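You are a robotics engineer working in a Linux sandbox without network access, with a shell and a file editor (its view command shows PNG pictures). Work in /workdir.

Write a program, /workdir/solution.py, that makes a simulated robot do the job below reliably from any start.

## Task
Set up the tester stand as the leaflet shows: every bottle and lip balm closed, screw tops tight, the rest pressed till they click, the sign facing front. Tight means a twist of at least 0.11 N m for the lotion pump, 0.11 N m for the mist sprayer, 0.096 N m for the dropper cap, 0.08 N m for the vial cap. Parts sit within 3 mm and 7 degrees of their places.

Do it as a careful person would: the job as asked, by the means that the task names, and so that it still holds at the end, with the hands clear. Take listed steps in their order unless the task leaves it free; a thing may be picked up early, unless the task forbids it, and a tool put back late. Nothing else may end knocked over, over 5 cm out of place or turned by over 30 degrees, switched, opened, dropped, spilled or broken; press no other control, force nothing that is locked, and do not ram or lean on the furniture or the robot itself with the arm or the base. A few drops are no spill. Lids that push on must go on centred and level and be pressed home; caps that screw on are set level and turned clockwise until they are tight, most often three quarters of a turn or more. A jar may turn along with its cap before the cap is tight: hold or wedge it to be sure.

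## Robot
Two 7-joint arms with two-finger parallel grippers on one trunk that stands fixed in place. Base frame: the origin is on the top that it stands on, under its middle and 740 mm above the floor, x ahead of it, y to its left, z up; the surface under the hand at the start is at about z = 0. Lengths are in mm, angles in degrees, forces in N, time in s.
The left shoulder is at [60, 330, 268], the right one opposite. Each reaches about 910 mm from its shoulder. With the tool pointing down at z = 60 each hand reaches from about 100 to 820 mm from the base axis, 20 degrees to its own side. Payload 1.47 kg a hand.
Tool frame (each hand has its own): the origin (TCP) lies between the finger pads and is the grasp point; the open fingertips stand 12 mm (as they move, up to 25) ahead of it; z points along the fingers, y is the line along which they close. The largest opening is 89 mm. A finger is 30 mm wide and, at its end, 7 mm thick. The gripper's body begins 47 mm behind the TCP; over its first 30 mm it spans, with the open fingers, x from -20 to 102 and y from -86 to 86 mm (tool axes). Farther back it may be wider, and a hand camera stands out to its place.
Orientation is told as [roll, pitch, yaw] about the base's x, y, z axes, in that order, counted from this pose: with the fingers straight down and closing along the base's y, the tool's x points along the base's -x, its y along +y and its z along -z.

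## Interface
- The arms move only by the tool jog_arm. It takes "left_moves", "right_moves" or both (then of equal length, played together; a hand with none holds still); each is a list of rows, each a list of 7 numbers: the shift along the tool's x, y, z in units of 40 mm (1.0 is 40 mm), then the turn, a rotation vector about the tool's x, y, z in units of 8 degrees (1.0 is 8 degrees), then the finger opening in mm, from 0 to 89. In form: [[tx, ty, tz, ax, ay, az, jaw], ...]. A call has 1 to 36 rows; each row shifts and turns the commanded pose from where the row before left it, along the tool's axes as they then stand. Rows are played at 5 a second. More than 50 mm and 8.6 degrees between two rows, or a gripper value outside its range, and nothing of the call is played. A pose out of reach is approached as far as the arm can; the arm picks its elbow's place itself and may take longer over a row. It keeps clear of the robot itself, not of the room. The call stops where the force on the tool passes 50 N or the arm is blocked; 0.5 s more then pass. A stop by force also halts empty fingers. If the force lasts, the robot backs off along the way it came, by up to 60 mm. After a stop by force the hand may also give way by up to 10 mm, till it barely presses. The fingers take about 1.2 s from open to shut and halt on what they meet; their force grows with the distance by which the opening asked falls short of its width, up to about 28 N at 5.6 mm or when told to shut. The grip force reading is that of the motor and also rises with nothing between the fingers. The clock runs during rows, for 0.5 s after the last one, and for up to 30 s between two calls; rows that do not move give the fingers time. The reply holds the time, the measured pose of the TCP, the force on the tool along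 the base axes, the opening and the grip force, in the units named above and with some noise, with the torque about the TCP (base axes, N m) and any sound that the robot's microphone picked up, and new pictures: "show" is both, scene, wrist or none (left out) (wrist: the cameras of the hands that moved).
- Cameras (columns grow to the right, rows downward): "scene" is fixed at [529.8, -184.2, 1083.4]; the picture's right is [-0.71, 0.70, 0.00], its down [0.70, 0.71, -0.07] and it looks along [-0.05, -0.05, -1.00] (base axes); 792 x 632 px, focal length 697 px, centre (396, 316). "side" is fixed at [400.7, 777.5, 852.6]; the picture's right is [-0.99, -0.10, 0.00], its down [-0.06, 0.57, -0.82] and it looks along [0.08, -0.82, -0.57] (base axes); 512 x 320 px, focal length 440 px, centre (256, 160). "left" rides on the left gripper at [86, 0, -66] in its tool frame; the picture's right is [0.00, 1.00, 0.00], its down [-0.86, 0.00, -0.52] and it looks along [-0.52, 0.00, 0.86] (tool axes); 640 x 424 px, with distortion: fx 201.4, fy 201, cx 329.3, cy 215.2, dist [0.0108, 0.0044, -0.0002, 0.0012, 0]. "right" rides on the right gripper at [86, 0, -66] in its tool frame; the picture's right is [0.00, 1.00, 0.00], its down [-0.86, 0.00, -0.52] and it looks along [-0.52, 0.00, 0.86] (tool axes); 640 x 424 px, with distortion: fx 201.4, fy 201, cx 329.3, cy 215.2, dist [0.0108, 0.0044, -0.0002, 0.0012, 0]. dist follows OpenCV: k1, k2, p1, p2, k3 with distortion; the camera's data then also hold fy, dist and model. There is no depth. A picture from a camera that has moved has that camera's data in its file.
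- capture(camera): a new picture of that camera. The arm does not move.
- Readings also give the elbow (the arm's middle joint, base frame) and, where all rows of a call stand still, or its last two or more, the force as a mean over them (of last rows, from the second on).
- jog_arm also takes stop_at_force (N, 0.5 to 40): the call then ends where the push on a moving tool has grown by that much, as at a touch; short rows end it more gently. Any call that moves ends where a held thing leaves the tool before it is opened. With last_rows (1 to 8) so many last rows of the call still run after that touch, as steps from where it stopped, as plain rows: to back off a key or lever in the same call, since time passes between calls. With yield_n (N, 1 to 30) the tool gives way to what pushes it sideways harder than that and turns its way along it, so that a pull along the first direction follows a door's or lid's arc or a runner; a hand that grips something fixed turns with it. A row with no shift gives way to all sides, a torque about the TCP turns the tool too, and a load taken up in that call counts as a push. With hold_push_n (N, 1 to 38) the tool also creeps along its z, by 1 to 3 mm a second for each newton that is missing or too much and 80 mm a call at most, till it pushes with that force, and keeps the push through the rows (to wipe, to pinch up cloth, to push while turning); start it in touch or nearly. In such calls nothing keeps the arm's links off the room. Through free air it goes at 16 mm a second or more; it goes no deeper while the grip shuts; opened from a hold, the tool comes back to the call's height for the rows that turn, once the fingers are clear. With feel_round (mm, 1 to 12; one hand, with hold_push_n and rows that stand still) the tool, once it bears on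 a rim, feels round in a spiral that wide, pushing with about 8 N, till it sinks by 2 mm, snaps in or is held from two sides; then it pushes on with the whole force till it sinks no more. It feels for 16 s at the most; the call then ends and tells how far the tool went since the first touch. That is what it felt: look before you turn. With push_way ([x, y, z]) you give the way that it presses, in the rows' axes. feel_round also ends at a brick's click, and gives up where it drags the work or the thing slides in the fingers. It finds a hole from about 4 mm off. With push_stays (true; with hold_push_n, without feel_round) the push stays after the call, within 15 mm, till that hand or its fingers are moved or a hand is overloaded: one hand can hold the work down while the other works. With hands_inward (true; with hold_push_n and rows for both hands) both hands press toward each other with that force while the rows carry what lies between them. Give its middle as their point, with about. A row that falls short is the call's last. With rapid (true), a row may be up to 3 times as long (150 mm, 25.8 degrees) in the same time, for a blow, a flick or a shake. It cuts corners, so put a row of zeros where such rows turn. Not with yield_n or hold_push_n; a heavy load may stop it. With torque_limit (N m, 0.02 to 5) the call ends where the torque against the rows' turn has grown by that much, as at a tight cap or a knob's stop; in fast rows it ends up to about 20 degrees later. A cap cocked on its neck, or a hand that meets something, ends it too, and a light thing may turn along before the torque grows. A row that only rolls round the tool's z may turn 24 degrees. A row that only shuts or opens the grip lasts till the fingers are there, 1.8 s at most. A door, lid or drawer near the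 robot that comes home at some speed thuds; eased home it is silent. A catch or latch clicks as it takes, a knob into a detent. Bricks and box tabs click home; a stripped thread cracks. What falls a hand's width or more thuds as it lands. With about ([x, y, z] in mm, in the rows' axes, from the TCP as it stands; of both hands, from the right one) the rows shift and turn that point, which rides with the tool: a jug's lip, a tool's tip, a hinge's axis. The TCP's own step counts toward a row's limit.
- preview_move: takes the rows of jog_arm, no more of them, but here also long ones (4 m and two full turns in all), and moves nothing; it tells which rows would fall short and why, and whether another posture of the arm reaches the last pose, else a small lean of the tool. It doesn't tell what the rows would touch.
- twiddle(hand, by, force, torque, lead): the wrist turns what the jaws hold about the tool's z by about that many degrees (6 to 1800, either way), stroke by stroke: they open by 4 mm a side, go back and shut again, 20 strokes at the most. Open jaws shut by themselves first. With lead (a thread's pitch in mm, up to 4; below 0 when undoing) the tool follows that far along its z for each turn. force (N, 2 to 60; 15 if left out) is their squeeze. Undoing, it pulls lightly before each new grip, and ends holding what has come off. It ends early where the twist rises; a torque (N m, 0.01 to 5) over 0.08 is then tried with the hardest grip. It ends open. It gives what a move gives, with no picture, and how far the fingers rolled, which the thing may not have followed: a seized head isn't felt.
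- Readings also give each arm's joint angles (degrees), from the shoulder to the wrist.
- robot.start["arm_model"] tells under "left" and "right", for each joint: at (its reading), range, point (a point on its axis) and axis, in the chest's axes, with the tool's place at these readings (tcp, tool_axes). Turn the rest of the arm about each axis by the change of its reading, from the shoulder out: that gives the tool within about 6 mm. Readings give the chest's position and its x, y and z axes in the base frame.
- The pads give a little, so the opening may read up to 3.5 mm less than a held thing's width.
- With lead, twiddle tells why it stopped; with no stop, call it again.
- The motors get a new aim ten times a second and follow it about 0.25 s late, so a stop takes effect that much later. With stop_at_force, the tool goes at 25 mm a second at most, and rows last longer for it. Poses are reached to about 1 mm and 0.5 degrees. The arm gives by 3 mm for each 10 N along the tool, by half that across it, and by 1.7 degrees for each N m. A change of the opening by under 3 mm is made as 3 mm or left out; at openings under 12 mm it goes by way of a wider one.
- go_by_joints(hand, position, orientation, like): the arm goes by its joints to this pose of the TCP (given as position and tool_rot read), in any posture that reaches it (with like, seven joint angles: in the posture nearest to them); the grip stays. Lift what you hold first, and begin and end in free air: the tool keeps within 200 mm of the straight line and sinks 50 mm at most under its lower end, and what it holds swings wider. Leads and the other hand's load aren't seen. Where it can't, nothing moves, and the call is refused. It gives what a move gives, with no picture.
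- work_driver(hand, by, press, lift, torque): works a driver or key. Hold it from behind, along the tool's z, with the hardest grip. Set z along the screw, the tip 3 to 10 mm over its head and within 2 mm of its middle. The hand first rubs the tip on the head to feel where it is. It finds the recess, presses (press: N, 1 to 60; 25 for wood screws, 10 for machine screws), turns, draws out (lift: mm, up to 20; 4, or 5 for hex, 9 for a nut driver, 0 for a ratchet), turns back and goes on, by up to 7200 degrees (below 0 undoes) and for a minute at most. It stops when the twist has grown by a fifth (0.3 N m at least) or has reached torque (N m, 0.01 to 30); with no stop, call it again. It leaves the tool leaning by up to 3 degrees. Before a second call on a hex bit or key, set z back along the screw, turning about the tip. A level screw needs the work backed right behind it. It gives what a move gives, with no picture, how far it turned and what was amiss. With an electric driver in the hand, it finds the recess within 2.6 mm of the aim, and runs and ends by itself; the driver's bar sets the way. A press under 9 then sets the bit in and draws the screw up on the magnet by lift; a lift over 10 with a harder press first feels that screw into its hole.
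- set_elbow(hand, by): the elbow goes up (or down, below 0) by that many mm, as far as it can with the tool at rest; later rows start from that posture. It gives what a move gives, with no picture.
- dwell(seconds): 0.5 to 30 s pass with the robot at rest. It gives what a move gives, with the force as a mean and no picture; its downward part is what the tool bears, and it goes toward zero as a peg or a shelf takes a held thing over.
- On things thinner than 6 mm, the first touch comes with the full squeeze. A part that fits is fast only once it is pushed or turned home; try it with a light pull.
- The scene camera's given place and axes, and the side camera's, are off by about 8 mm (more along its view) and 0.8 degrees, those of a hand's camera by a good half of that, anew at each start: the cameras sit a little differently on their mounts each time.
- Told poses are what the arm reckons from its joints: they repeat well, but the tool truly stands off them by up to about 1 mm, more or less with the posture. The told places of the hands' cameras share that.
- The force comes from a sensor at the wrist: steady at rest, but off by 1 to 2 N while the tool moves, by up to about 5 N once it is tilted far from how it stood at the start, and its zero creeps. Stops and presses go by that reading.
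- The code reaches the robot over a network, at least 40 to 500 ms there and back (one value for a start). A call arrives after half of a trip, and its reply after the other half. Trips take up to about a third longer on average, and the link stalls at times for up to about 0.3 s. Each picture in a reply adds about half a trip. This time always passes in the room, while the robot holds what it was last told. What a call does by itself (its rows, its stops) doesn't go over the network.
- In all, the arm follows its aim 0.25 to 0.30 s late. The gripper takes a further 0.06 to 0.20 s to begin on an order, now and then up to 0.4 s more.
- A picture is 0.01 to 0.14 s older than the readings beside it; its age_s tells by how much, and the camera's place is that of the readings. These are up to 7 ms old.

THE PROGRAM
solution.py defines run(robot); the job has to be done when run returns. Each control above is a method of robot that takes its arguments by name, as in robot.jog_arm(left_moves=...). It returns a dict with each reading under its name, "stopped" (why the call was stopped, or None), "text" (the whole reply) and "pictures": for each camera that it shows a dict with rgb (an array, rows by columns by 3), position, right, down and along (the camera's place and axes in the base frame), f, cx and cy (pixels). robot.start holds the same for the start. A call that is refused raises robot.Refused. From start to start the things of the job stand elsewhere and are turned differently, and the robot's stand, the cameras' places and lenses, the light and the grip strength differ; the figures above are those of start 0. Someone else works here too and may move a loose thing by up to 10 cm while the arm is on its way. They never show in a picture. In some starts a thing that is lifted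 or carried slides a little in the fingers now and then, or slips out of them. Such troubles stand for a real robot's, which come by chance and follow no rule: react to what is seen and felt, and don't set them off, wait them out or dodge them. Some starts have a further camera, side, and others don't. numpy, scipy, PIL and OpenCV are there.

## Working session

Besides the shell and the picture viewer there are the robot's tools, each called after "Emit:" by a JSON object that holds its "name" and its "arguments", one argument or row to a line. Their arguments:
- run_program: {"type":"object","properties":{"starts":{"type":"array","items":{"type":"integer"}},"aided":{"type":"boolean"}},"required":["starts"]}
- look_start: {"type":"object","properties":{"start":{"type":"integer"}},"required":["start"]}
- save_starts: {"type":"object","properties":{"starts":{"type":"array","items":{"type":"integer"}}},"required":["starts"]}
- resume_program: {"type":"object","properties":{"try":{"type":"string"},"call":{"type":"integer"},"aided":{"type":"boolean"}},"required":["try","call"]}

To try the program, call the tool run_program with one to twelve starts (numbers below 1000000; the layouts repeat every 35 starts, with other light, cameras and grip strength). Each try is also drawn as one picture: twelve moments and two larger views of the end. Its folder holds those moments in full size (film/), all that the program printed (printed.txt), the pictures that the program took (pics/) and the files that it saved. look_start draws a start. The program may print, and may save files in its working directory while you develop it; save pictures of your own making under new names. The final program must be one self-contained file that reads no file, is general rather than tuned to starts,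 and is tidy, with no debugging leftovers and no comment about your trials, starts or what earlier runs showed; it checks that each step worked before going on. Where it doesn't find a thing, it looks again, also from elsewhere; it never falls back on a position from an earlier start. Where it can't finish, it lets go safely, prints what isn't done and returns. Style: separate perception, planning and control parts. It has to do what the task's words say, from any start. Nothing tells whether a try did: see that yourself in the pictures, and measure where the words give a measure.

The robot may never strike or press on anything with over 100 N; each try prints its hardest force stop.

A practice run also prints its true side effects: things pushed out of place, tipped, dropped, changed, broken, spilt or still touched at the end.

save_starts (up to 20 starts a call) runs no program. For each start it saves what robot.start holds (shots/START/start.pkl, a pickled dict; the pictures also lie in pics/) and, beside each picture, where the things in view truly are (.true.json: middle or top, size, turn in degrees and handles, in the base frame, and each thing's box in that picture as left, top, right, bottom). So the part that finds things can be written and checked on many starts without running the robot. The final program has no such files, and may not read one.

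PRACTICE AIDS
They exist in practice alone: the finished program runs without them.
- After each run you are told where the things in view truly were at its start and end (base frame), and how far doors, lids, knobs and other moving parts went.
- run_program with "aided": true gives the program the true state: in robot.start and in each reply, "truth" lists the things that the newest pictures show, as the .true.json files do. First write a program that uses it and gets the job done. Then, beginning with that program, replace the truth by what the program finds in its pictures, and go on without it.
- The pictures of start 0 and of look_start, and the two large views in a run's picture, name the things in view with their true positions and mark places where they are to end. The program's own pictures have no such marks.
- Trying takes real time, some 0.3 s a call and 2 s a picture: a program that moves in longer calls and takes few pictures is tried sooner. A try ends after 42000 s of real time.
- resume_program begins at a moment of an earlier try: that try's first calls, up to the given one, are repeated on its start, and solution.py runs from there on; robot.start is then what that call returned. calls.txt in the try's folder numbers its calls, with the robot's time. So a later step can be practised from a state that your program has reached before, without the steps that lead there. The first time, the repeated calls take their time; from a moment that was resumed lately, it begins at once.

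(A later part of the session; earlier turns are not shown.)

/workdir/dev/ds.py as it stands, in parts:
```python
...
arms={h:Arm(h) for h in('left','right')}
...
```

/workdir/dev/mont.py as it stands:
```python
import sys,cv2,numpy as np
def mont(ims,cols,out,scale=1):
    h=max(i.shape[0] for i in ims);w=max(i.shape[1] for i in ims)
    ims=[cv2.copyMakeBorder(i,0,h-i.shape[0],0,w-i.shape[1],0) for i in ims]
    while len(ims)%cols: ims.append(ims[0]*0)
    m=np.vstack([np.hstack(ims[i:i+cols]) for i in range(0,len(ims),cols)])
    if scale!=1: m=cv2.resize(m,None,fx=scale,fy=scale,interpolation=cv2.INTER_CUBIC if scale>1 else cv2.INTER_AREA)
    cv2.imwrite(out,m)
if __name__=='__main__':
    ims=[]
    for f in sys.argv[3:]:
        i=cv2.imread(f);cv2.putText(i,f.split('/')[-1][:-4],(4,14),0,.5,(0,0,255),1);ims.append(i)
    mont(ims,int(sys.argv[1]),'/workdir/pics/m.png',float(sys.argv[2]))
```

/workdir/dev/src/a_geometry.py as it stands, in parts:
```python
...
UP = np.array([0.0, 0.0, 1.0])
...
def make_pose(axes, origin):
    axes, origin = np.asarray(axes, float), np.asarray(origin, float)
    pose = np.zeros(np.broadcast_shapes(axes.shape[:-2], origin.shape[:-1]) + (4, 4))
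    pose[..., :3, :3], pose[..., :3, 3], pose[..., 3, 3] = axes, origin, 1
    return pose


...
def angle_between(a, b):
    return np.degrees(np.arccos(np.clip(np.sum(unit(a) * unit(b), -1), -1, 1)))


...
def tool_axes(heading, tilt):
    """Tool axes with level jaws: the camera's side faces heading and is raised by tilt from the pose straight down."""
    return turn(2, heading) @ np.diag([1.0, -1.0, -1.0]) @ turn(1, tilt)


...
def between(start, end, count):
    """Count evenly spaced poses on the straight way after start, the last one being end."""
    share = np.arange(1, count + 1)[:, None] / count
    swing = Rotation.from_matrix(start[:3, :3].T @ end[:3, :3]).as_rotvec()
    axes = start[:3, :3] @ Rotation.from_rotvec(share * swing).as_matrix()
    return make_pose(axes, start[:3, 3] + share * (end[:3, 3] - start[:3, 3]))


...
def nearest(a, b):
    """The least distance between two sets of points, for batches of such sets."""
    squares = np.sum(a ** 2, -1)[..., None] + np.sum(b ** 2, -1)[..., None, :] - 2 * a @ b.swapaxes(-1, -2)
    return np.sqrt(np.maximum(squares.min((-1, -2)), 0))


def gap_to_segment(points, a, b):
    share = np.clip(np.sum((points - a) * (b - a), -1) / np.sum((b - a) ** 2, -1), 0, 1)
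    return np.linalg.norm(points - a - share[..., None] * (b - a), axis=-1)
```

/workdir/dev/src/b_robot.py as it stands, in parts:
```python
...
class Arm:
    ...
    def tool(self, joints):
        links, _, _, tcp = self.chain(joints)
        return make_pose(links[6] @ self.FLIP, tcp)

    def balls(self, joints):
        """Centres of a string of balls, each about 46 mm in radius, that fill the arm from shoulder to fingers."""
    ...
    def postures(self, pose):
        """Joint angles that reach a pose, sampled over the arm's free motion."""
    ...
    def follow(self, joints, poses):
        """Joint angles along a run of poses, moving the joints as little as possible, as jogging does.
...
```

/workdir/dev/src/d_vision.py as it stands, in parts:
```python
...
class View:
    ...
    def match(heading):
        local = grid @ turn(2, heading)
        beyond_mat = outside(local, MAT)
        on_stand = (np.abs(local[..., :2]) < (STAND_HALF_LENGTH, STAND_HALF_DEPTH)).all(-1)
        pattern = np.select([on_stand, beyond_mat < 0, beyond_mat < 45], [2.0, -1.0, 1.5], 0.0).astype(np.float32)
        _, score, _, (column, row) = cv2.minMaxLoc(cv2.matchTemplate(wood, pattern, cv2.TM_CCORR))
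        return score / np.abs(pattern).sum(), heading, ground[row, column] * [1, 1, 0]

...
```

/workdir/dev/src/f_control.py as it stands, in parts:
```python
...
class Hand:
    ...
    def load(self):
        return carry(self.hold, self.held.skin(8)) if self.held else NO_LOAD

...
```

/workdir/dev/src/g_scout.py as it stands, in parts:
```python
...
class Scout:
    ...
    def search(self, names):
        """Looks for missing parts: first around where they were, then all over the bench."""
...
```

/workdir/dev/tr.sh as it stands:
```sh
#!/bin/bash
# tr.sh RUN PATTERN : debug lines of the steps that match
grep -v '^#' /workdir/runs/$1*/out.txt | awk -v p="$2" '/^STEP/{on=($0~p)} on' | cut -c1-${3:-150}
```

```bash
cd /workdir/dev; cat > w7.py <<'E'
from rl import *
import glob
rows=[]
for d in sorted(glob.glob('/workdir/runs/031*'))+sorted(glob.glob('/workdir/runs/024*')):
    q={};pos={};t0=0;prevpic=False
    for l in open(d+'/out.txt'):
        m=re.match(r'#(\d+) (\d+)s (\w) (\w+).*? p(\[.*?\]) r(\[.*?\])',l)
        if m:
            h={'L':'left','R':'right'}[m[3]];a=arms[h];t=int(m[2])
            pose=make_pose(Rotation.from_euler("xyz",eval(m[6]),degrees=True).as_matrix()@tool_axes(180.,0.),np.array(eval(m[5])))
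            if m[4]=='go_by_j':
                n=np.array(eval(re.search(r' q(\[.*?\])',l)[1]),float);dq=int(re.search(r'dq(\d+)',l)[1])
                if h in q: rows.append((d[-10:],m[1],h,q[h],n,'stop' if 'stopped' in l else 'ok',t-t0,dq,prevgo))
                q[h]=n
            elif h in q:
                tr,k=a.follow(q[h][None],between(a.tool(q[h]),pose,6));q[h]=tr[0,-1]
            t0=t;prevgo=m[4]=='go_by_j'
        elif 'REFUSED' in l and "'like'" in l and l.rstrip().endswith('}'):
            h=re.search(r"'hand': '(\w+)'",l)[1];n=np.array(eval(re.search(r"'like': (\[.*?\])",l)[1]))
            if h in q: rows.append((d[-10:],l.split()[0],h,q[h],n,'ref',0,0,0))
def feat(h,a,b):
    A=arms[h];Q=np.linspace(a,b,40);T=A.tool(Q);p=T[:,:3,3];B=A.balls(Q)
    own=np.minimum(nearest(B[:,A.HAND_BALL:],B[:,:A.WRIST_BALL]),nearest(B[:,A.WRIST_BALL:],B[:,:A.ELBOW_BALL])).min()
    lin=np.linalg.norm(p-np.linspace(p[0],p[-1],40),axis=1).max()
    return np.array([gap_to_segment(p,p[0],p[-1]+1e-3).max(),lin,min(p[0,2],p[-1,2])-p[:,2].min(),own,np.abs(a-b).max(),np.abs(a-b)[:4].max(),angle_between(T[:,:3,2],-UP).max(),np.abs(Q[:,1]).min(),np.abs(Q[:,5]).min()])
F=[(r,feat(r[2],r[3],r[4])) for r in rows];pickle.dump(F,open('/tmp/F.pkl','wb'))
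np.set_printoptions(precision=0,suppress=True)
print('stray lin sink own dmax d4 tilt minj2 minj6')
seen=set()
for r,f_ in F:
    if r[5]=='ref' and (r[0],tuple(r[4].round())) not in seen: seen.add((r[0],tuple(r[4].round())));print(r[0][-7:],r[1],r[2][0],f_,r[3],r[4])
O=np.array([f_ for r,f_ in F if r[5]=='ok']);print(len(O));print(np.percentile(O,[1,50,90,99,100],axis=0))
E
python w7.py
```

```text
stray lin sink own dmax d4 tilt minj2 minj6
_start0 #342 r [ 96. 103.   0. 137.  83.  41.  56.   0.   1.] [ -44.  -29.   81.  153. -136.  -53.   -6.] [  -6.    6.   39.  130. -102.   31.   71.]
_start1 #284 r [124. 183.   0. 157. 131.  44.  40.   0.   1.] [ 123.  -25.  -36.  163.  153.  -35. -146.] [  88.   19.  -41.  122.   22.   49. -147.]
_start1 #285 r [ 18.  39.   0. 157.  67.  21.  40.   3.   0.] [ 123.  -25.  -36.  163.  153.  -35. -146.] [ 108.   -3.  -40.  143.   86.    6. -144.]
_start1 #1375 r [ 48.  55.   5. 135.  67.  17.  56.  26.  18.] [ 104.  -43.  -56.  154.  126.  -82. -166.] [  91.  -26.  -58.  145.   59.  -18. -155.]
start13 #342 r [ 41.  41.   1. 160. 147.  45.  90.  13.  42.] [100.  13. -57. 133.  16.  42. -14.] [ 56.  47. -33.  91. -38. 114. 134.]
start13 #1377 r [ 85.  89.   0. 153.  66.  26.  58.  14.   0.] [ 138.   40. -124.  155. -141.  -58.  122.] [ 143.   14. -134.  133.  -74.    1.  125.]
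_start2 #1481 r [ 42.  57.   1. 133.  70.  20.  52.  21.   6.] [ -80.   41.  122.  151.  140.  -60. -148.] [ -95.   21.  123.  141.   70.   -6. -107.]
_start3 #417 r [ 39.  52.   3. 149.  65.  20.  54.  25.   4.] [-56.  27. 109. 146. 128. -63. -41.] [-67.  25.  89. 129.  63.  -4. -60.]
_start3 #554 r [ 46.  46.   2. 172. 190.  11.  25.  37.  34.] [-11.  42.  -3.  81.  14.  34. 157.] [ -2.  37.   8.  70. -19.  95. -33.]
_start4 #158 r [ 77.  80.   0. 155.  91.  21.  74.  28.  17.] [  93.  -34.  -46.  153.  151.  -55. -161.] [  81.  -28.  -44.  132.   60.  -17. -122.]
_start4 #408 r [ 13.  61.   0. 176. 321.  72.  90.   0.  61.] [ -75.   48.  103.  152.  -57.   61. -165.] [-96. -24. 146. 139. -64.  87. 156.]
_start5 #674 r [ 38.  49.  15. 155.  70.  35.  58.  32.   0.] [ 130.   36. -109.  142. -142.  -54.   27.] [108.  32. -74. 137. -98.  16.  87.]
_start5 #972 r [ 68.  73.   0. 151.  61.  31.  54.  13.   1.] [ 131.   44. -123.  155. -138.  -60.  114.] [ 127.   13. -120.  133.  -79.    1.  129.]
_start8 #328 r [123. 157.   4. 142.  98.  55.  68.   0.   1.] [ 86. -48. -41. 142. 164. -72.  78.] [ 65.   7. -37. 110.  66.  26. 100.]
_start8 #331 r [ 13.  15.   0. 175.  24.  14.  68.   7.   0.] [ 76. -21. -39. 126. 115. -23.  89.] [ 70.  -7. -38. 118.  91.   1.  94.]
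_start8 #430 r [ 30.  35.   0. 175. 208.  44.  61.   9.  63.] [ -81.   53.  103.  153.  -61.   63. -158.] [-91.   9. 131. 139. -60.  89.  49.]
_start1 #237 r [ 39.  68.   0. 157. 101.  21.  49.  25.   0.] [ 123.  -25.  -36.  163.  153.  -35. -147.] [ 117.  -32.  -56.  157.   52.   11. -149.]
_start1 #238 r [ 87.  97.   0. 157. 112.  26.  68.  25.   0.] [ 123.  -25.  -36.  163.  153.  -35. -147.] [ 106.  -38.  -58.  137.   42.    5. -155.]
_start1 #239 r [ 62.  88.   0. 157. 102.  25.  63.  25.   0.] [ 123.  -25.  -36.  163.  153.  -35. -147.] [ 125.  -43.  -61.  154.   51.   23. -153.]
_start1 #240 r [ 62.  89.   0. 157. 101.  33.  62.  25.   0.] [ 123.  -25.  -36.  163.  153.  -35. -147.] [ 111.  -36.  -68.  144.   52.   20. -137.]
_start1 #241 r [ 93.  94.   0. 157.  86.  29.  76.  25.   0.] [ 123.  -25.  -36.  163.  153.  -35. -147.] [ 106.  -39.  -48.  134.   67.    0. -147.]
_start1 #242 r [ 28.  56.   0. 157. 102.  28.  47.  25.   0.] [ 123.  -25.  -36.  163.  153.  -35. -147.] [ 122.  -32.  -64.  156.   51.    2. -147.]
_start1 #243 r [ 49.  72.   0. 157.  98.  20.  61.  25.   1.] [ 123.  -25.  -36.  163.  153.  -35. -147.] [ 106.  -44.  -56.  160.   56.   16. -138.]
_start1 #244 r [ 99. 172.   0. 157. 153.  35.  68.  25.   1.] [ 123.  -25.  -36.  163.  153.  -35. -147.] [ 108.  -58.  -70.  143.    0.   39. -152.]
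_start1 #245 r [ 54. 155.   0. 157. 188.  20.  52.  25.   0.] [ 123.  -25.  -36.  163.  153.  -35. -147.] [ 117.  -44.  -56.  155.  -35.   27. -170.]
_start8 #197 r [119. 120.   9. 166. 199.  63.  57.   0.   1.] [ 94. -16. -40. 136.  91. -38. -69.] [ 130.   33. -103.  149.   39.   52.  130.]
_start8 #198 r [119. 139.   0. 166.  90.  44.  59.   0.   1.] [ 94. -16. -40. 136.  91. -38. -69.] [  54.   28.  -41.  111.   28.   52. -137.]
_start8 #199 r [121. 146.   0. 166.  89.  47.  60.   0.   1.] [ 94. -16. -40. 136.  91. -38. -69.] [  47.   26.  -32.  112.   22.   51. -133.]
2028
[[   0.    0.    0.  134.    5.    1.    0.    0.    0.]
 [  11.   12.    0.  183.   43.   22.   27.   20.   57.]
 [  50.   55.    2.  188.  158.   49.   67.   44.   78.]
 [ 116.  136.   24.  190.  284.   88.   90.   53.   97.]
 [ 255.  320.   99.  190. 1386.  183.  100.   61.  112.]]
```

```bash
cd /workdir/dev; cat > w8.py <<'E'
from rl import *
np.set_printoptions(precision=0,suppress=True)
A=arms['right'];F=pickle.load(open('/tmp/F.pkl','rb'))
for r,f_ in F:
    if r[7]>=13: print(r[0][-7:],r[1],r[5],r[6],'dq',r[7],r[3],r[4])
a=np.array([-75,48,103,152,-57,61,-165.]);b=np.array([-95.57,-24.07,146.3,138.6,-63.8,86.9,155.6]);s=np.array([-97,54,107,161,-78,47,-100.])
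mid=(a+b)/2;Q=A.postures(A.tool(mid));d=gap_to_segment
def off(q): t=np.clip((s-a)@(q-a)/((q-a)@(q-a)),0,1);return np.linalg.norm(a+t*(q-a)-s),t
for q in sorted(Q,key=lambda q:off(q)[0])[:3]: print(q,np.round(off(q),2).tolist())
print('stop tool',A.tool(s)[:3,3],'from',A.tool(a)[:3,3],'to',A.tool(mid)[:3,3],mid)
T=between(A.tool(a),A.tool(mid),20);tr,k=A.follow(a[None],T);print(k);print(tr[0,::3])
# duration model
X=np.array([(np.abs(r[3]-r[4]).max(),r[6]) for r,f_ in F if r[5]=='ok' and r[8] and np.abs(r[3]-r[4]).max()<360])
for lo in range(0,300,30):
    m=(X[:,0]>=lo)&(X[:,0]<lo+30)
    if m.any(): print(lo,m.sum(),np.percentile(X[m,1],[10,50,90,100]))
E
python w8.py
```

```text
_start0 408 ok 3 dq 25 [ 18.   3.  28. 140.  -6.  42. -25.] [  17.   -1.   29.  146.   -7.   33. -112.]
_start1 837 ok 2 dq 13 [ -9.   3.   4. 117.  -0.  60. -45.] [ -9.   1.   4. 115.   0.  64. -65.]
_start1 1259 ok 4 dq 20 [ 51.   8. -47. 122.   7.  53. -50.] [ 79.  -1. -14. 148.   8.  32.  88.]
_start1 1261 ok 4 dq 33 [ 79.  -1. -14. 148.   8.  32.  88.] [ 75.  -1.  -8. 148.  -9.  34. -76.]
start13 137 ok 3 dq 21 [-39.   3.  27. 108. -18.  19.  18.] [-29.  -1.  32. 136. -11.  27.  27.]
_start3 71 ok 3 dq 14 [-27.  11.   7.  83.  -7.  52. -20.] [-17.   1.  13. 121.   0.  58.  -4.]
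_start4 409 stop 5 dq 95 [ -75.   48.  103.  152.  -57.   61. -165.] [ -97.   54.  107.  161.  -78.   47. -100.]
_start4 437 stop 5 dq 116 [-88. -26. 139. 139. -62.  84. 154.] [-100.   53.  118.  166. -106.   59.  100.]
_start5 77 ok 2 dq 14 [-28.  12.   7.  83.  -7.  52. -21.] [-17.   1.  13. 121.   0.  58.  -4.]
_start5 262 ok 4 dq 17 [ 22.  11. -22.  99.  -9.  86. 142.] [ 15.   1. -19. 122.   0.  57. -24.]
_start5 313 ok 2 dq 15 [ 74.  10. -10. 126. -30.  65. 168.] [ 68.  -2. -38. 149.  -6.  57. 168.]
_start5 344 ok 1 dq 16 [ 73.  10.  -9. 126. -30.  65. 168.] [ 67.  -1. -37. 149.  -6.  58. 168.]
_start5 749 stop 2 dq 82 [  -9.   51.    3.   61.  -11.   54. -152.] [  -3.   45.   -2.   68.  -10.   54. -135.]
_start8 235 ok 3 dq 16 [ -20.   10.   12.  110.   -2.   60. -351.] [ 15.  -2. -36. 121.  10.  89. -75.]
_start8 308 ok 2 dq 20 [ -78.   70.  106.  116.  -65.   94. -770.] [  -3.    1.   51.  116.  -16.   53. -121.]
[ -79.  -54.  102.  119. -175.  -48.  124.] [38.57, 0.18]
[ -79.  -57.   99.  119. -171.  -48.  120.] [39.19, 0.18]
[ -78.  -59.   97.  119. -167.  -49.  116.] [39.84, 0.18]
stop tool [ 387. -208.  105.] from [ 338. -172.   84.] to [ 412. -258.  153.] [-85.  12. 125. 145. -60.  74.  -5.]
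[ True]
[[ -79.   47.  106.  154.  -59.   58. -158.]
 [ -90.   45.  114.  160.  -66.   53. -133.]
 [ -97.   41.  122.  163.  -73.   51. -105.]
 [-100.   37.  130.  163.  -76.   54.  -77.]
 [-100.   30.  135.  160.  -75.   59.  -51.]
 [ -99.   21.  138.  155.  -69.   65.  -29.]
 [ -99.   12.  138.  148.  -61.   70.  -11.]]
0 317 [ 1.  2.  3. 10.]
30 504 [ 1.  2.  6. 34.]
60 190 [ 2.  3.  4. 12.]
90 52 [3. 3. 4. 8.]
120 33 [ 3.  4.  6. 10.]
150 117 [4. 4. 5. 8.]
180 15 [4. 5. 7. 7.]
210 4 [ 6.  7.  9. 10.]
240 14 [6. 6. 6. 7.]
270 1 [8. 8. 8. 8.]
```

```bash
cd /workdir/dev; ./tr.sh 031_start1/ "wide cover" 130 | grep -v "^SIGHT" | awk '/^INSERT/{printf "%s%s ", (p?"":"INS "), $5; p=1; next} {if(p)print ""; p=0; print}' | head -50; ./tr.sh 031_start8 "wide cover" 130; ./tr.sh 031_start3 "wide cover" 130
```

```text
STEP wide cover
LOCATE wide cover set() [ 164.  -113.8   21.3] [ 0.7 -0.2 -0.3] h13 t0
PLAN wide cover 1.4 right [-0.  -0.  29.4] (-65, 0, 43, 0.6) (-125, 0, 43, 0.7)
SIGHT wide cover 0.50 0.48 n112 d0.51 [-0.2  1.  -0. ]
SIGHT wide cover 0.54 0.54 n127 d0.49 [ 0. -0.  0.]
HOLD 0.65 n96 d0.41 [-0.1  0.4 -0.1] 0.1
HOLD 0.57 n114 d0.38 [ 0.   0.3 -0.1] 0.3
HOLD 0.56 n193 d0.37 [ 0.  -0.3 -0.3] 0.3
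WAYUP 0.349
SEATED lotion pump 0.65 n542 d0.39 [ 0.2  0.8 -0.1] [-92.4  17.   43.6]
INSERT wide cover gap 5.4 foot 132.8 [-0.3 -0.1]
HOLD 0.80 n96 d0.37 [0.1 0.1 0.2] 0.1
SEATED wide cover 0.79 n272 d0.47 [-1.  -1.1  0.1] [-92.4  18.5 128.2]
SEATED wide cover 0.78 n254 d0.47 [ 0.4 -0.   0. ] [-92.7  18.2 128.2]
PRESS wide cover first 1.2 last 0.0 top 154.5 1
STEP wide cover
LOCATE wide cover {'green cap'} [206.7  81.4  22.3] [ 0.5 -0.   0. ] h34 t0
PLAN wide cover 17.3 right [-16.6   0.1  27.1] (-185, 20, 43, 14.0) (-65, 20, 43, 1.5)
SIGHT wide cover 0.83 0.83 n42 d0.47 [ 0.1 -0.   0. ]
SIGHT wide cover 0.81 0.82 n56 d0.44 [ 0.3 -0.4 -0.1]
HOLD 0.83 n78 d0.34 [-0.6  0.3 -0.3] 0.1
HOLD 0.84 n76 d0.53 [-0.1  0.6  0.7] 0.1
HOLD 0.79 n157 d0.52 [ 0.1  0.  -0.5] 0.3
WAYUP 0.367
SEATED lotion pump 0.81 n504 d0.40 [ 1.   1.3 -0.1] [-92.7  14.8  43.5]
INSERT wide cover gap 6.0 foot 133.6 [0.4 0.3]
HOLD 0.91 n76 d0.53 [-0.1 -0.1  0.5] 0.1
INSERT wide cover gap 5.5 foot 133.1 [-0.1 -0.1]
INSERT wide cover gap 7.0 foot 134.6 [0.9 0.3]
INSERT wide cover gap 5.7 foot 133.3 [ 0.1 -0.7]
INSERT wide cover gap 6.5 foot 134.0 [ 0.1 -0.7]
INSERT wide cover gap 5.1 foot 132.7 [-0.1  0.6]
SEATED wide cover 0.83 n227 d0.43 [-0.4 -0.8  0.1] [-93.   15.6 128.1]
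SEATED wide cover 0.87 n237 d0.47 [0.1 0.2 0. ] [-92.9  15.4 128.1]
PRESS wide cover first 0.9 last -0.4 top 154.2 1grep: /workdir/runs/031_start1/*/out.txt: No such file or directory
```

```bash
cd /workdir; wc dev/src/*; ls runs | tail -30
```

```text
# NOTES (keep up to date; context gets compacted)
## Task facts
Leaflet steps (keep order): 1 stand (already there) 2 bottles into upper holes (lotion,mist,serum,vial from -u to +u) 3 pump/sprayer/dropper (screw), roller (press)
4 wide cover(lotion), slim cover(mist), vial cap(screw) 5 tubes pink,yellow,green,purple 6 balm caps (same colours) 7 sign in slot. No labels in leaflet -> yaw free.
Stand frame S: origin stand centre on table, u = base yaw 135, v = back (base 225). start0 origin (515.55,-332.75); starts 1,14,25,31: (480.4,-296.9).
Stand u+-130, v -75..75, step at v=-15, z 30 / 50; upper holes v=16.4 u=-92,-24,40,98 r=21,18,15,11.3 floor z=34; lower holes v=-43.6 u=+-30,+-90 r 9.3; slot v 56.8..64.2 u+-86
Mat u+-360, v -180..140, z=8 (things on it wake and roll slowly once anything on it is touched). Sign starts at v=120 (170x4x110, z 8..118). Table: v>-228,u>-505. Wall v~565, cork board ~535 (elbow hit it at v=482!).
Posts (u,v,top): A(173,87,~102) B(252,90, holds sprayer) C(318,90,66) D(295,21.5,20); rings r~12.5 h~16 at u=-185.5,-245.5 v=-55.5; u=-186,-246,-306 v=11.4
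Truth list lacks balm caps; its yaw is useless for lying things. Lying at start: pump,dropper,roller,vial cap,slim cover nearly always; wide cover, serum, vial, tubes sometimes.
## Robot
xArm7; j7 dead zone when camera side points to own shoulder. jog = min-norm IK (predictable), go_by_joints = linear in joints. tip(w)=sqrt(3025-(w/2-9)^2)-30.
TR(yaw,tilt): tilt>0 camera side up; camera side dir = yaw+180. Camera looks straight down at tilt 31. Table-level tilt range about -40..65.
Hand cam mount error up to 9 mm along view, f 0.5%, centre 1-2 px: calibrate on the stand edges (0.2 px).
Exploration helpers: dev/xk.py, dev/xv.py (not for the final file). Write logs to a file (printed tail costs tokens). Each run reply costs ~1.3k tokens per start.
      0       0       0 dev/src/__pycache__
    169     885    6351 dev/src/a_geometry.py
    125     940    7273 dev/src/b_robot.py
    173    1242    9739 dev/src/c_things.py
     83     588    4634 dev/src/d2_parts.py
    359    2517   20532 dev/src/d3_search.py
    167    1151    9056 dev/src/d4_judge.py
    405    2747   21401 dev/src/d_vision.py
    560    3482   28618 dev/src/e_planning.py
    220    1027    9934 dev/src/f_control.py
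    141     855    8018 dev/src/g_scout.py
    294    1583   15154 dev/src/h_skills.py
    125     518    5486 dev/src/i_job.py
   2821   17535  146196 total
019_start0
020_start0
020_start12
020_start2
020_start20
020_start21
020_start30
021_start0
022_start0
023_start0
024_start1
024_start2
024_start3
024_start4
024_start5
024_start8
025_start8
026_start8
027_start8
028_start8
029_start5
030_start5
031_start0
031_start1
031_start13
031_start2
031_start3
031_start4
031_start5
031_start8wc: dev/src/__pycache__: Is a directory
```

```bash
cd /workdir/dev; cat src/b_robot.py src/c_things.py
```

```text
from a_geometry import *
# ======================================================================================================================
# MODELS: the robot
# ======================================================================================================================

PAD_HALF_WIDTH, PAD_LENGTH, PAD_CORNER = 16.0, 42.0, 3.0
WIDEST = 89.0
SHOULDER = np.array([60.0, 330.0, 268.0])
TRUNK = ((95.0, 200.0), (50.0, 2000.0))           # radius and top of its foot and of its pole
CAMERA_PLACE = np.array([86.0, 0.0, -66.0])
CAMERA_TILT = 31.0                               # tool tilt at which the hand's camera looks straight down


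def fingertip(opening):
    """How far the fingertips stand ahead of the TCP."""
    return np.sqrt(55.0 ** 2 - (opening / 2 - 9) ** 2) - 30


@lru_cache(maxsize=None)
def hand_points(opening):
    """Points on the fingers, and on the rest of the hand, in the tool frame."""
    tip, inner = fingertip(opening), opening / 2
    root, knuckle_y, knuckle_z = tip - PAD_LENGTH, 53 + 0.42 * opening, tip - 68 - 0.15 * opening
    edge, flat = PAD_HALF_WIDTH, PAD_HALF_WIDTH - PAD_CORNER
    finger = np.vstack([box(-edge, edge, inner, inner + 7, root, tip - PAD_CORNER, 7),
                        sheet(-flat, flat, inner, inner + 7, tip, 4),
                        box(-8, 8, inner + 7, inner + 13, root, tip - 8, 7)])
    link = np.vstack([block((-14, 14, inner + 1, inner + 14, root), (-14, 14, 30, knuckle_y - 9, knuckle_z + 9), 10),
                      block((-8, 8, 45, knuckle_y, knuckle_z), (-8, 8, 45, 53, knuckle_z - 25), 10)])
    body = np.vstack([block((-21, 21, -50, 50, -47), (-38, 38, -53, 53, -135), 14),
                      box(-58, -30, -18, 18, -128, -79, 12),
                      block((93, 97, -21, 21, -61), (75, 117, -21, 21, -92), 10),
                      box(75, 80, -21, 21, -80, -72, 10),
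                      block((80, 90, -10, 10, -90), (36, 46, -10, 10, -120), 14),
                      lathe([(-200, 46), (-135, 46)], 20)])
    return np.vstack([finger, finger * [1, -1, 1]]), np.vstack([link, link * [1, -1, 1], body])


class Arm:
    """Kinematics of one arm. Joint angles may come in batches."""

    LOW = np.array([-175.0, -116, -175, -3, -175, -95, -175])
    HIGH = np.array([175.0, 118, 175, 181, 175, 178, 175])
    UPPER, FORE, HAND = np.array([[52.5, 0, 293], [-77.5, 0, 342.5], [-76, 0, 247]])
    FLIP = np.diag([-1.0, -1.0, 1.0])
    ELBOW_BALL, WRIST_BALL, HAND_BALL = 6, 16, 20                  # where these begin in the string of balls

    def __init__(self, side):
        self.side = side
        self.sign = 1 if side == "right" else -1
        self.shoulder = SHOULDER * [1, -self.sign, 1]
        self.refused = []                        # postures that the robot would not go to

    def chain(self, joints):
        """Axes of the seven links, then the places of elbow, wrist and TCP."""
        links = []
        for i in range(7):
            step = turn(1, joints[..., i]) if i % 2 else turn(2, self.sign * joints[..., i])
            links.append(links[-1] @ step if links else step)
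        elbow = self.shoulder + links[2] @ self.UPPER
        wrist = elbow + links[3] @ self.FORE
        return links, elbow, wrist, wrist + links[5] @ self.HAND

    def tool(self, joints):
        links, _, _, tcp = self.chain(joints)
        return make_pose(links[6] @ self.FLIP, tcp)

    def balls(self, joints):
        """Centres of a string of balls, each about 46 mm in radius, that fill the arm from shoulder to fingers."""
        links, elbow, wrist, tcp = self.chain(joints)
        return np.concatenate([carry(make_pose(axes, origin), centres) for axes, origin, centres in (
            (links[1], self.shoulder, [(0, 0, 0), (0, 80, 0), (0, 80, 70), (0, 75, 135), (0, 0, 150), (0, 0, 225)]),
            (links[3], elbow, [(0, 25, 0), (0, -30, 0), (0, -85, 0), (-40, -80, 48), (-77, -70, 95), (-77, 0, 95),
                               (-77, 0, 155), (-77, 0, 210)]),
            (links[4], wrist, [(0, -45, -95), (0, -45, -45), (0, -40, 0), (0, 25, 0)]),
            (links[6] @ self.FLIP, tcp, [(0, 0, -250), (0, 0, -190), (0, 0, -130), (75, 0, -80), (0, 0, -70),
                                         (0, 0, -20)]))], -2)

    def slack(self, joints):
        """Degrees left to the nearest joint limit."""
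        return np.minimum(joints - self.LOW, self.HIGH - joints).min(-1)

    def postures(self, pose):
        """Joint angles that reach a pose, sampled over the arm's free motion."""
        last = np.repeat(np.arange(-172.0, 173.0, 4.0), 2)
        link6 = pose[:3, :3] @ self.FLIP @ turn(2, -self.sign * last)
        reach = pose[:3, 3] - link6 @ self.HAND - self.shoulder
        upper, fore = np.linalg.norm(self.UPPER), np.linalg.norm(self.FORE)
        with np.errstate(invalid="ignore"):
            bend = np.degrees(np.arccos((np.sum(reach ** 2, 1) - upper ** 2 - fore ** 2) / (2 * upper * fore)))
            fourth = bend + angle_between(self.UPPER, self.FORE)
            in4 = turn(1, -fourth) @ self.UPPER + self.FORE
            in6 = np.einsum("nij,ni->nj", link6, reach)
            spread = np.degrees(np.arccos(in4[:, 2] / np.hypot(in6[:, 0], in6[:, 2])))
        sixth = np.degrees(np.arctan2(-in6[:, 0], in6[:, 2])) + spread * np.resize([1, -1], len(last))
        fifth = azimuth(in4) - azimuth(np.einsum("nij,nj->ni", turn(1, sixth), in6))
        link3 = link6 @ turn(1, -sixth) @ turn(2, -fifth) @ turn(1, -fourth)
        first, second = azimuth(link3[:, :, 2]), angle_between(link3[:, :, 2], UP)
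        third = azimuth(link3[:, 2] * [-1, 1, 1])
        joints = np.vstack([np.c_[self.sign * (first + flip), second * side, self.sign * (third + flip), fourth,
                                  self.sign * fifth, sixth, last] for flip, side in ((0, 1), (180, -1))])
        joints = wrap(joints[np.isfinite(joints).all(1)])
        return joints[self.slack(joints) > 0]

    def follow(self, joints, poses):
        """Joint angles along a run of poses, moving the joints as little as possible, as jogging does.

        Returns them for a batch of starting postures (postures x poses x 7), and which of these kept to the way.
        """
        track, kept = [], np.ones(len(joints), bool)
        for pose in poses:
            for _ in range(3):
                links, elbow, wrist, tcp = self.chain(joints)
                axes = np.stack([m[..., 1] if i % 2 else self.sign * m[..., 2] for i, m in enumerate(links)], 1)
                pivots = np.stack(np.broadcast_arrays(*[self.shoulder] * 3, elbow, wrist, wrist, tcp), 1)
                jacobian = np.concatenate([np.cross(axes, tcp[:, None] - pivots) / 300, axes], 2).swapaxes(1, 2)
                swing = np.cross(links[6] @ self.FLIP, pose[:3, :3], axis=-2).sum(-1) / 2
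                error = np.c_[(pose[:3, 3] - tcp) / 300, swing]
                pull = np.linalg.solve(jacobian @ jacobian.swapaxes(1, 2) + 1e-5 * np.eye(6), error[..., None])
                step = np.degrees(jacobian.swapaxes(1, 2) @ pull)[..., 0]
                joints = joints + step
                kept &= np.abs(step).max(1) < 20
            kept &= np.linalg.norm(error, axis=1) < 0.003
            track.append(joints)
        return np.stack(track, 1), kept
from b_robot import *
# ======================================================================================================================
# MODELS: the things. The stand's frame has its origin on the bench under the stand's middle, x along the rows of holes
# from the lotion's end, and y towards the back.
# ======================================================================================================================

MAT, MAT_TOP = (-360.0, 360.0, -180.0, 140.0), 8.0
STAND_HALF_LENGTH, STAND_HALF_DEPTH, STAND_STEP, LOW_TOP, HIGH_TOP = 130.0, 75.2, -15.2, 30.0, 50.0
BACK_ROW, FRONT_ROW, SLOT_ROW = 16.4, -43.6, 60.5
SLOT_HALF_LENGTH, SLOT_HALF_WIDTH = 86.0, 3.7
POSTS = [(186, 89.7, 8.2, 5.3, 95), (252, 89.7, 8.2, 5.3, 82), (318.2, 89.7, 8.2, 5.3, 66), (295.2, 21.6, 8.2, 5.3, 20),
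         (-185, -55.3, 11.8, 9.1, 16), (-245, -55.3, 11.8, 9.1, 16), (-185, 11.8, 14, 11.2, 16),
         (-245, 11.8, 11.8, 9.1, 16), (-305, 11.8, 11.8, 9.1, 16)]                      # x, y, radius, bore, top
MAT_PRINT = (258.0, 328.0, -175.0, -154.0)
BENCH = (-500.0, 540.0, -222.0, 330.0)           # the part of the bench on which parts are looked for
ROBOT_MAT = (-168.0, 500.0, -305.0, 77.0)        # from the robot's base, along the stand's axes
WALL = 530.0                                     # y of the pin board behind the bench
LEAFLET_WIDTH, LEAFLET_HEIGHT, LEAFLET_SLOPE = 420.0, 297.0, 60.0


@dataclass(frozen=True, eq=False)
class Kind:
    """A part. Its own frame has the origin at its foot and z along its axis."""

    name: str
    profile: tuple                               # (z, radius) from foot to top
    paints: tuple                                # (z up to which it holds, paint) from foot to top
    band: tuple                                  # the z range that the fingers close on
    reach: float                                 # the lowest z that the fingers may reach while it is set in place
    home: tuple                                  # where its foot belongs, in the stand's frame
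    on: str = ""                                 # the part that it closes
    travel: float = 0.0                          # how far it is screwed or pressed down from where it first rests
    twist: float = 0.0                           # N m that make it tight; 0 if it has no thread
    mouth: tuple = ()                            # (z, radius) of its opening
    length: float = 0.0                          # only for the flat sign: its extent along x

    @cached_property
    def height(self):
        return self.profile[-1][0]

    @cached_property
    def middle(self):
        return float(np.mean(self.band))

    @cached_property
    def width(self):
        return 2 * float(np.interp(self.middle, *np.transpose(self.profile)))

    @cached_property
    def clear(self):
        return self.paints[-1][1] == "clear"

    @cached_property
    def stands(self):
        """Whether it can stand on its foot without a holder."""
        return self.profile[0][1] > 5

    @cached_property
    def flanks(self):
        """(slant of its axis, height of its middle) for each way in which it can lie on level ground."""
        corners, found = np.array(self.profile, float), []
        while len(corners) > 1:
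            slopes = azimuth(corners[1:] - corners[0])
            end = 1 + np.flatnonzero(slopes > slopes.max() - 0.01)[-1]
            side, slope = corners[end] - corners[0], slopes.max()
            if np.linalg.norm(side) > 4.5:
                found.append((90 - slope, (corners[0] - [self.middle, 0]) @ direction(slope + 90)[:2]))
            corners = corners[end:]
        return found

    @cached_property
    def rims(self):
        """(z, radius) of the circles at which the profile has a sharp corner."""
        corners = np.array([(self.profile[0][0], 0), *self.profile, (self.height, 0)], float)
        sharp = angle_between(*[np.diff(corners, axis=0)[part] for part in (slice(None, -1), slice(1, None))]) > 50
        return [corner for corner in corners[1:-1][sharp] if corner[1] > 4] + [self.mouth] * (self.mouth[:1] == (0,))

    @lru_cache(maxsize=None)
    def skin(self, spacing, slimmer=0.0):
        if self.length:
            half = max(self.width / 2 - slimmer, 0.1)
            return box(-self.length / 2, self.length / 2, -half, half, 0, self.height, spacing)
        return lathe([(z, max(radius - slimmer, 1.0)) for z, radius in self.profile], spacing)


def bottle(name, paint, radius, shoulder, neck_start, neck, height, bore, across):
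    bulge = (0.3 * shoulder + 0.7 * neck_start, 0.75 * radius + 0.25 * neck)
    profile = ((0, radius - 0.6), (4, radius), (shoulder, radius), bulge, (neck_start, neck), (height, neck))
    return Kind(name, profile, ((height, paint),), (shoulder - 22, shoulder), 22, (across, BACK_ROW, 34),
                mouth=(height, bore))


COLOURS = ("pink", "yellow", "green", "purple")
KINDS = {kind.name: kind for kind in [
    bottle("lotion bottle", "white", 20, 68, 77, 10.5, 90, 8, -92),
    bottle("mist bottle", "teal", 17, 60, 68, 9, 80, 6.5, -24),
    bottle("serum bottle", "amber", 14, 46, 52, 8.5, 64, 5.7, 40),
    bottle("scent vial", "blue", 10.3, 50, 52, 8, 64, 5.5, 98),
    Kind("lotion pump", ((0, 2), (54, 2), (60, 4.5), (69.2, 4.5), (69.2, 13.4), (83.7, 13.4), (83.7, 9.6), (92, 9.6),
                         (92, 3), (94.5, 3), (94.5, 7.2), (107, 7.2)), ((69.1, "white"), (94, "gold"), (107, "white")),
         (70, 84), 67, (-92, BACK_ROW, 43.5), "lotion bottle", 6.2, 0.11),
    Kind("mist sprayer", ((0, 2), (43, 2), (49, 4), (59.7, 4), (59.7, 11.9), (73.3, 11.9), (73.3, 8.1), (81.5, 8.1),
                          (81.5, 3), (85, 3), (85, 5.9), (96.7, 5.9)), ((59.6, "white"), (96.7, "black")),
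         (60, 73), 55, (-24, BACK_ROW, 43.7), "mist bottle", 6.2, 0.11),
    Kind("dropper cap", ((0, 1), (7, 2.7), (45, 2.7), (45, 11.5), (59.5, 11.5), (59.5, 5.6), (66, 5.6), (73, 6.7),
                         (80, 6.7), (84, 3.5)), ((44.9, "clear"), (84, "white")),
         (45, 59.5), 42, (40, BACK_ROW, 42.3), "serum bottle", 6.2, 0.096),
    Kind("roller insert", ((0, 5), (8, 5.3), (8, 7.5), (15, 7.5), (17.8, 4.8), (18, 3.8), (21, 1.4)),
         ((18, "white"), (21, "silver")), (8, 15), 7, (98, BACK_ROW, 90), "scent vial", 1.3),
    Kind("wide cover", ((0, 12.3), (25, 12.3), (27, 11.4)), ((27, "clear"),),
         (2, 25), 2, (-92, BACK_ROW, 125.7), "lotion pump", 2.3),
    Kind("slim cover", ((0, 10.8), (25, 10.8), (27, 9.9)), ((27, "clear"),),
         (2, 25), 2, (-24, BACK_ROW, 117), "mist sprayer", 2.3),
    Kind("vial cap", ((0, 10.4), (29, 10.4)), ((29, "silver"),),
         (2, 29), 2, (98, BACK_ROW, 87), "roller insert", 6.2, 0.08, mouth=(0, 8)),
    *[Kind(f"{colour} tube", ((0, 8.4), (47, 8.4), (47, 6.9), (59, 6.9), (60, 6)),
           ((0.5, colour), (7, "white"), (59.1, colour), (60, "white")), (25, 47), 20, (-90 + 60 * i, FRONT_ROW, 16))
      for i, colour in enumerate(COLOURS)],
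    *[Kind(f"{colour} cap", ((0, 8.7), (16, 8.7)), ((16, colour),),
           (2, 16), 2, (-90 + 60 * i, FRONT_ROW, 63.3), f"{colour} tube", 2.2, mouth=(0, 7))
      for i, colour in enumerate(COLOURS)],
    Kind("sign", ((0, 2), (110, 2)), ((110, "pink"),), (85, 110), 60, (0, SLOT_ROW, 34), length=170),
]}                                               # in the leaflet's order
HOLES = {"lotion bottle": 21.0, "mist bottle": 18.0, "serum bottle": 15.0, "scent vial": 11.3,
         **{f"{colour} tube": 9.3 for colour in COLOURS}}                                # radius, by what stands in it


@lru_cache(maxsize=None)
def stack(name, raised=0.0):
    """A part in its place, or raised above it, as one body with all that it sits on. The part's own foot is its origin."""
    kind = KINDS[name]
    if not kind.on:
        return kind
    base = stack(kind.on)
    below = np.array(base.profile) - [kind.home[2] + raised - KINDS[kind.on].home[2], 0]
    skirt = next(i for i, (z, radius) in enumerate(kind.profile) if radius >= np.interp(z + 0.01, *below.T) - 1)
    cut = kind.profile[skirt][0] - 0.01
    profile = [*map(tuple, below[below[:, 0] < cut]), (cut, np.interp(cut, *below.T)), *kind.profile[skirt:]]
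    return replace(kind, profile=tuple(profile), mouth=())


@dataclass
class World:
    """What is known: the poses of the stand, the leaflet (the middle of its lower edge) and the parts."""

    stand: np.ndarray
    leaflet: np.ndarray = None
    parts: dict = field(default_factory=dict)
    seated: set = field(default_factory=set)     # the parts that sit in the stand
    closed: set = field(default_factory=set)     # those of them that are screwed tight or pressed home
    missing: set = field(default_factory=set)    # the parts that were not seen where they were thought to be

    def home(self, name):
        """Where a part belongs: on the part that it closes if that is seated, else by the stand's measures."""
        kind = KINDS[name]
        if kind.on in self.seated:
            return shifted(self.parts[kind.on], UP * (kind.home[2] - KINDS[kind.on].home[2]))
        return self.stand @ upright(kind.home)

    def middle(self, name):
        return carry(self.parts[name], UP * KINDS[name].middle)

    def others(self, *names):
        return [(name, pose) for name, pose in self.parts.items() if name not in names]

    def under_leaflet(self, point):
        if self.leaflet is None:
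            return False
        return outside(carry(np.linalg.inv(self.leaflet), point), (-LEAFLET_WIDTH / 2, LEAFLET_WIDTH / 2, 0, 300)) < 0

    def ground(self, points):
        """Height of the mat or the bench under points."""
        return self.stand[2, 3] + MAT_TOP * (outside(carry(np.linalg.inv(self.stand), points), MAT) < 0)
```

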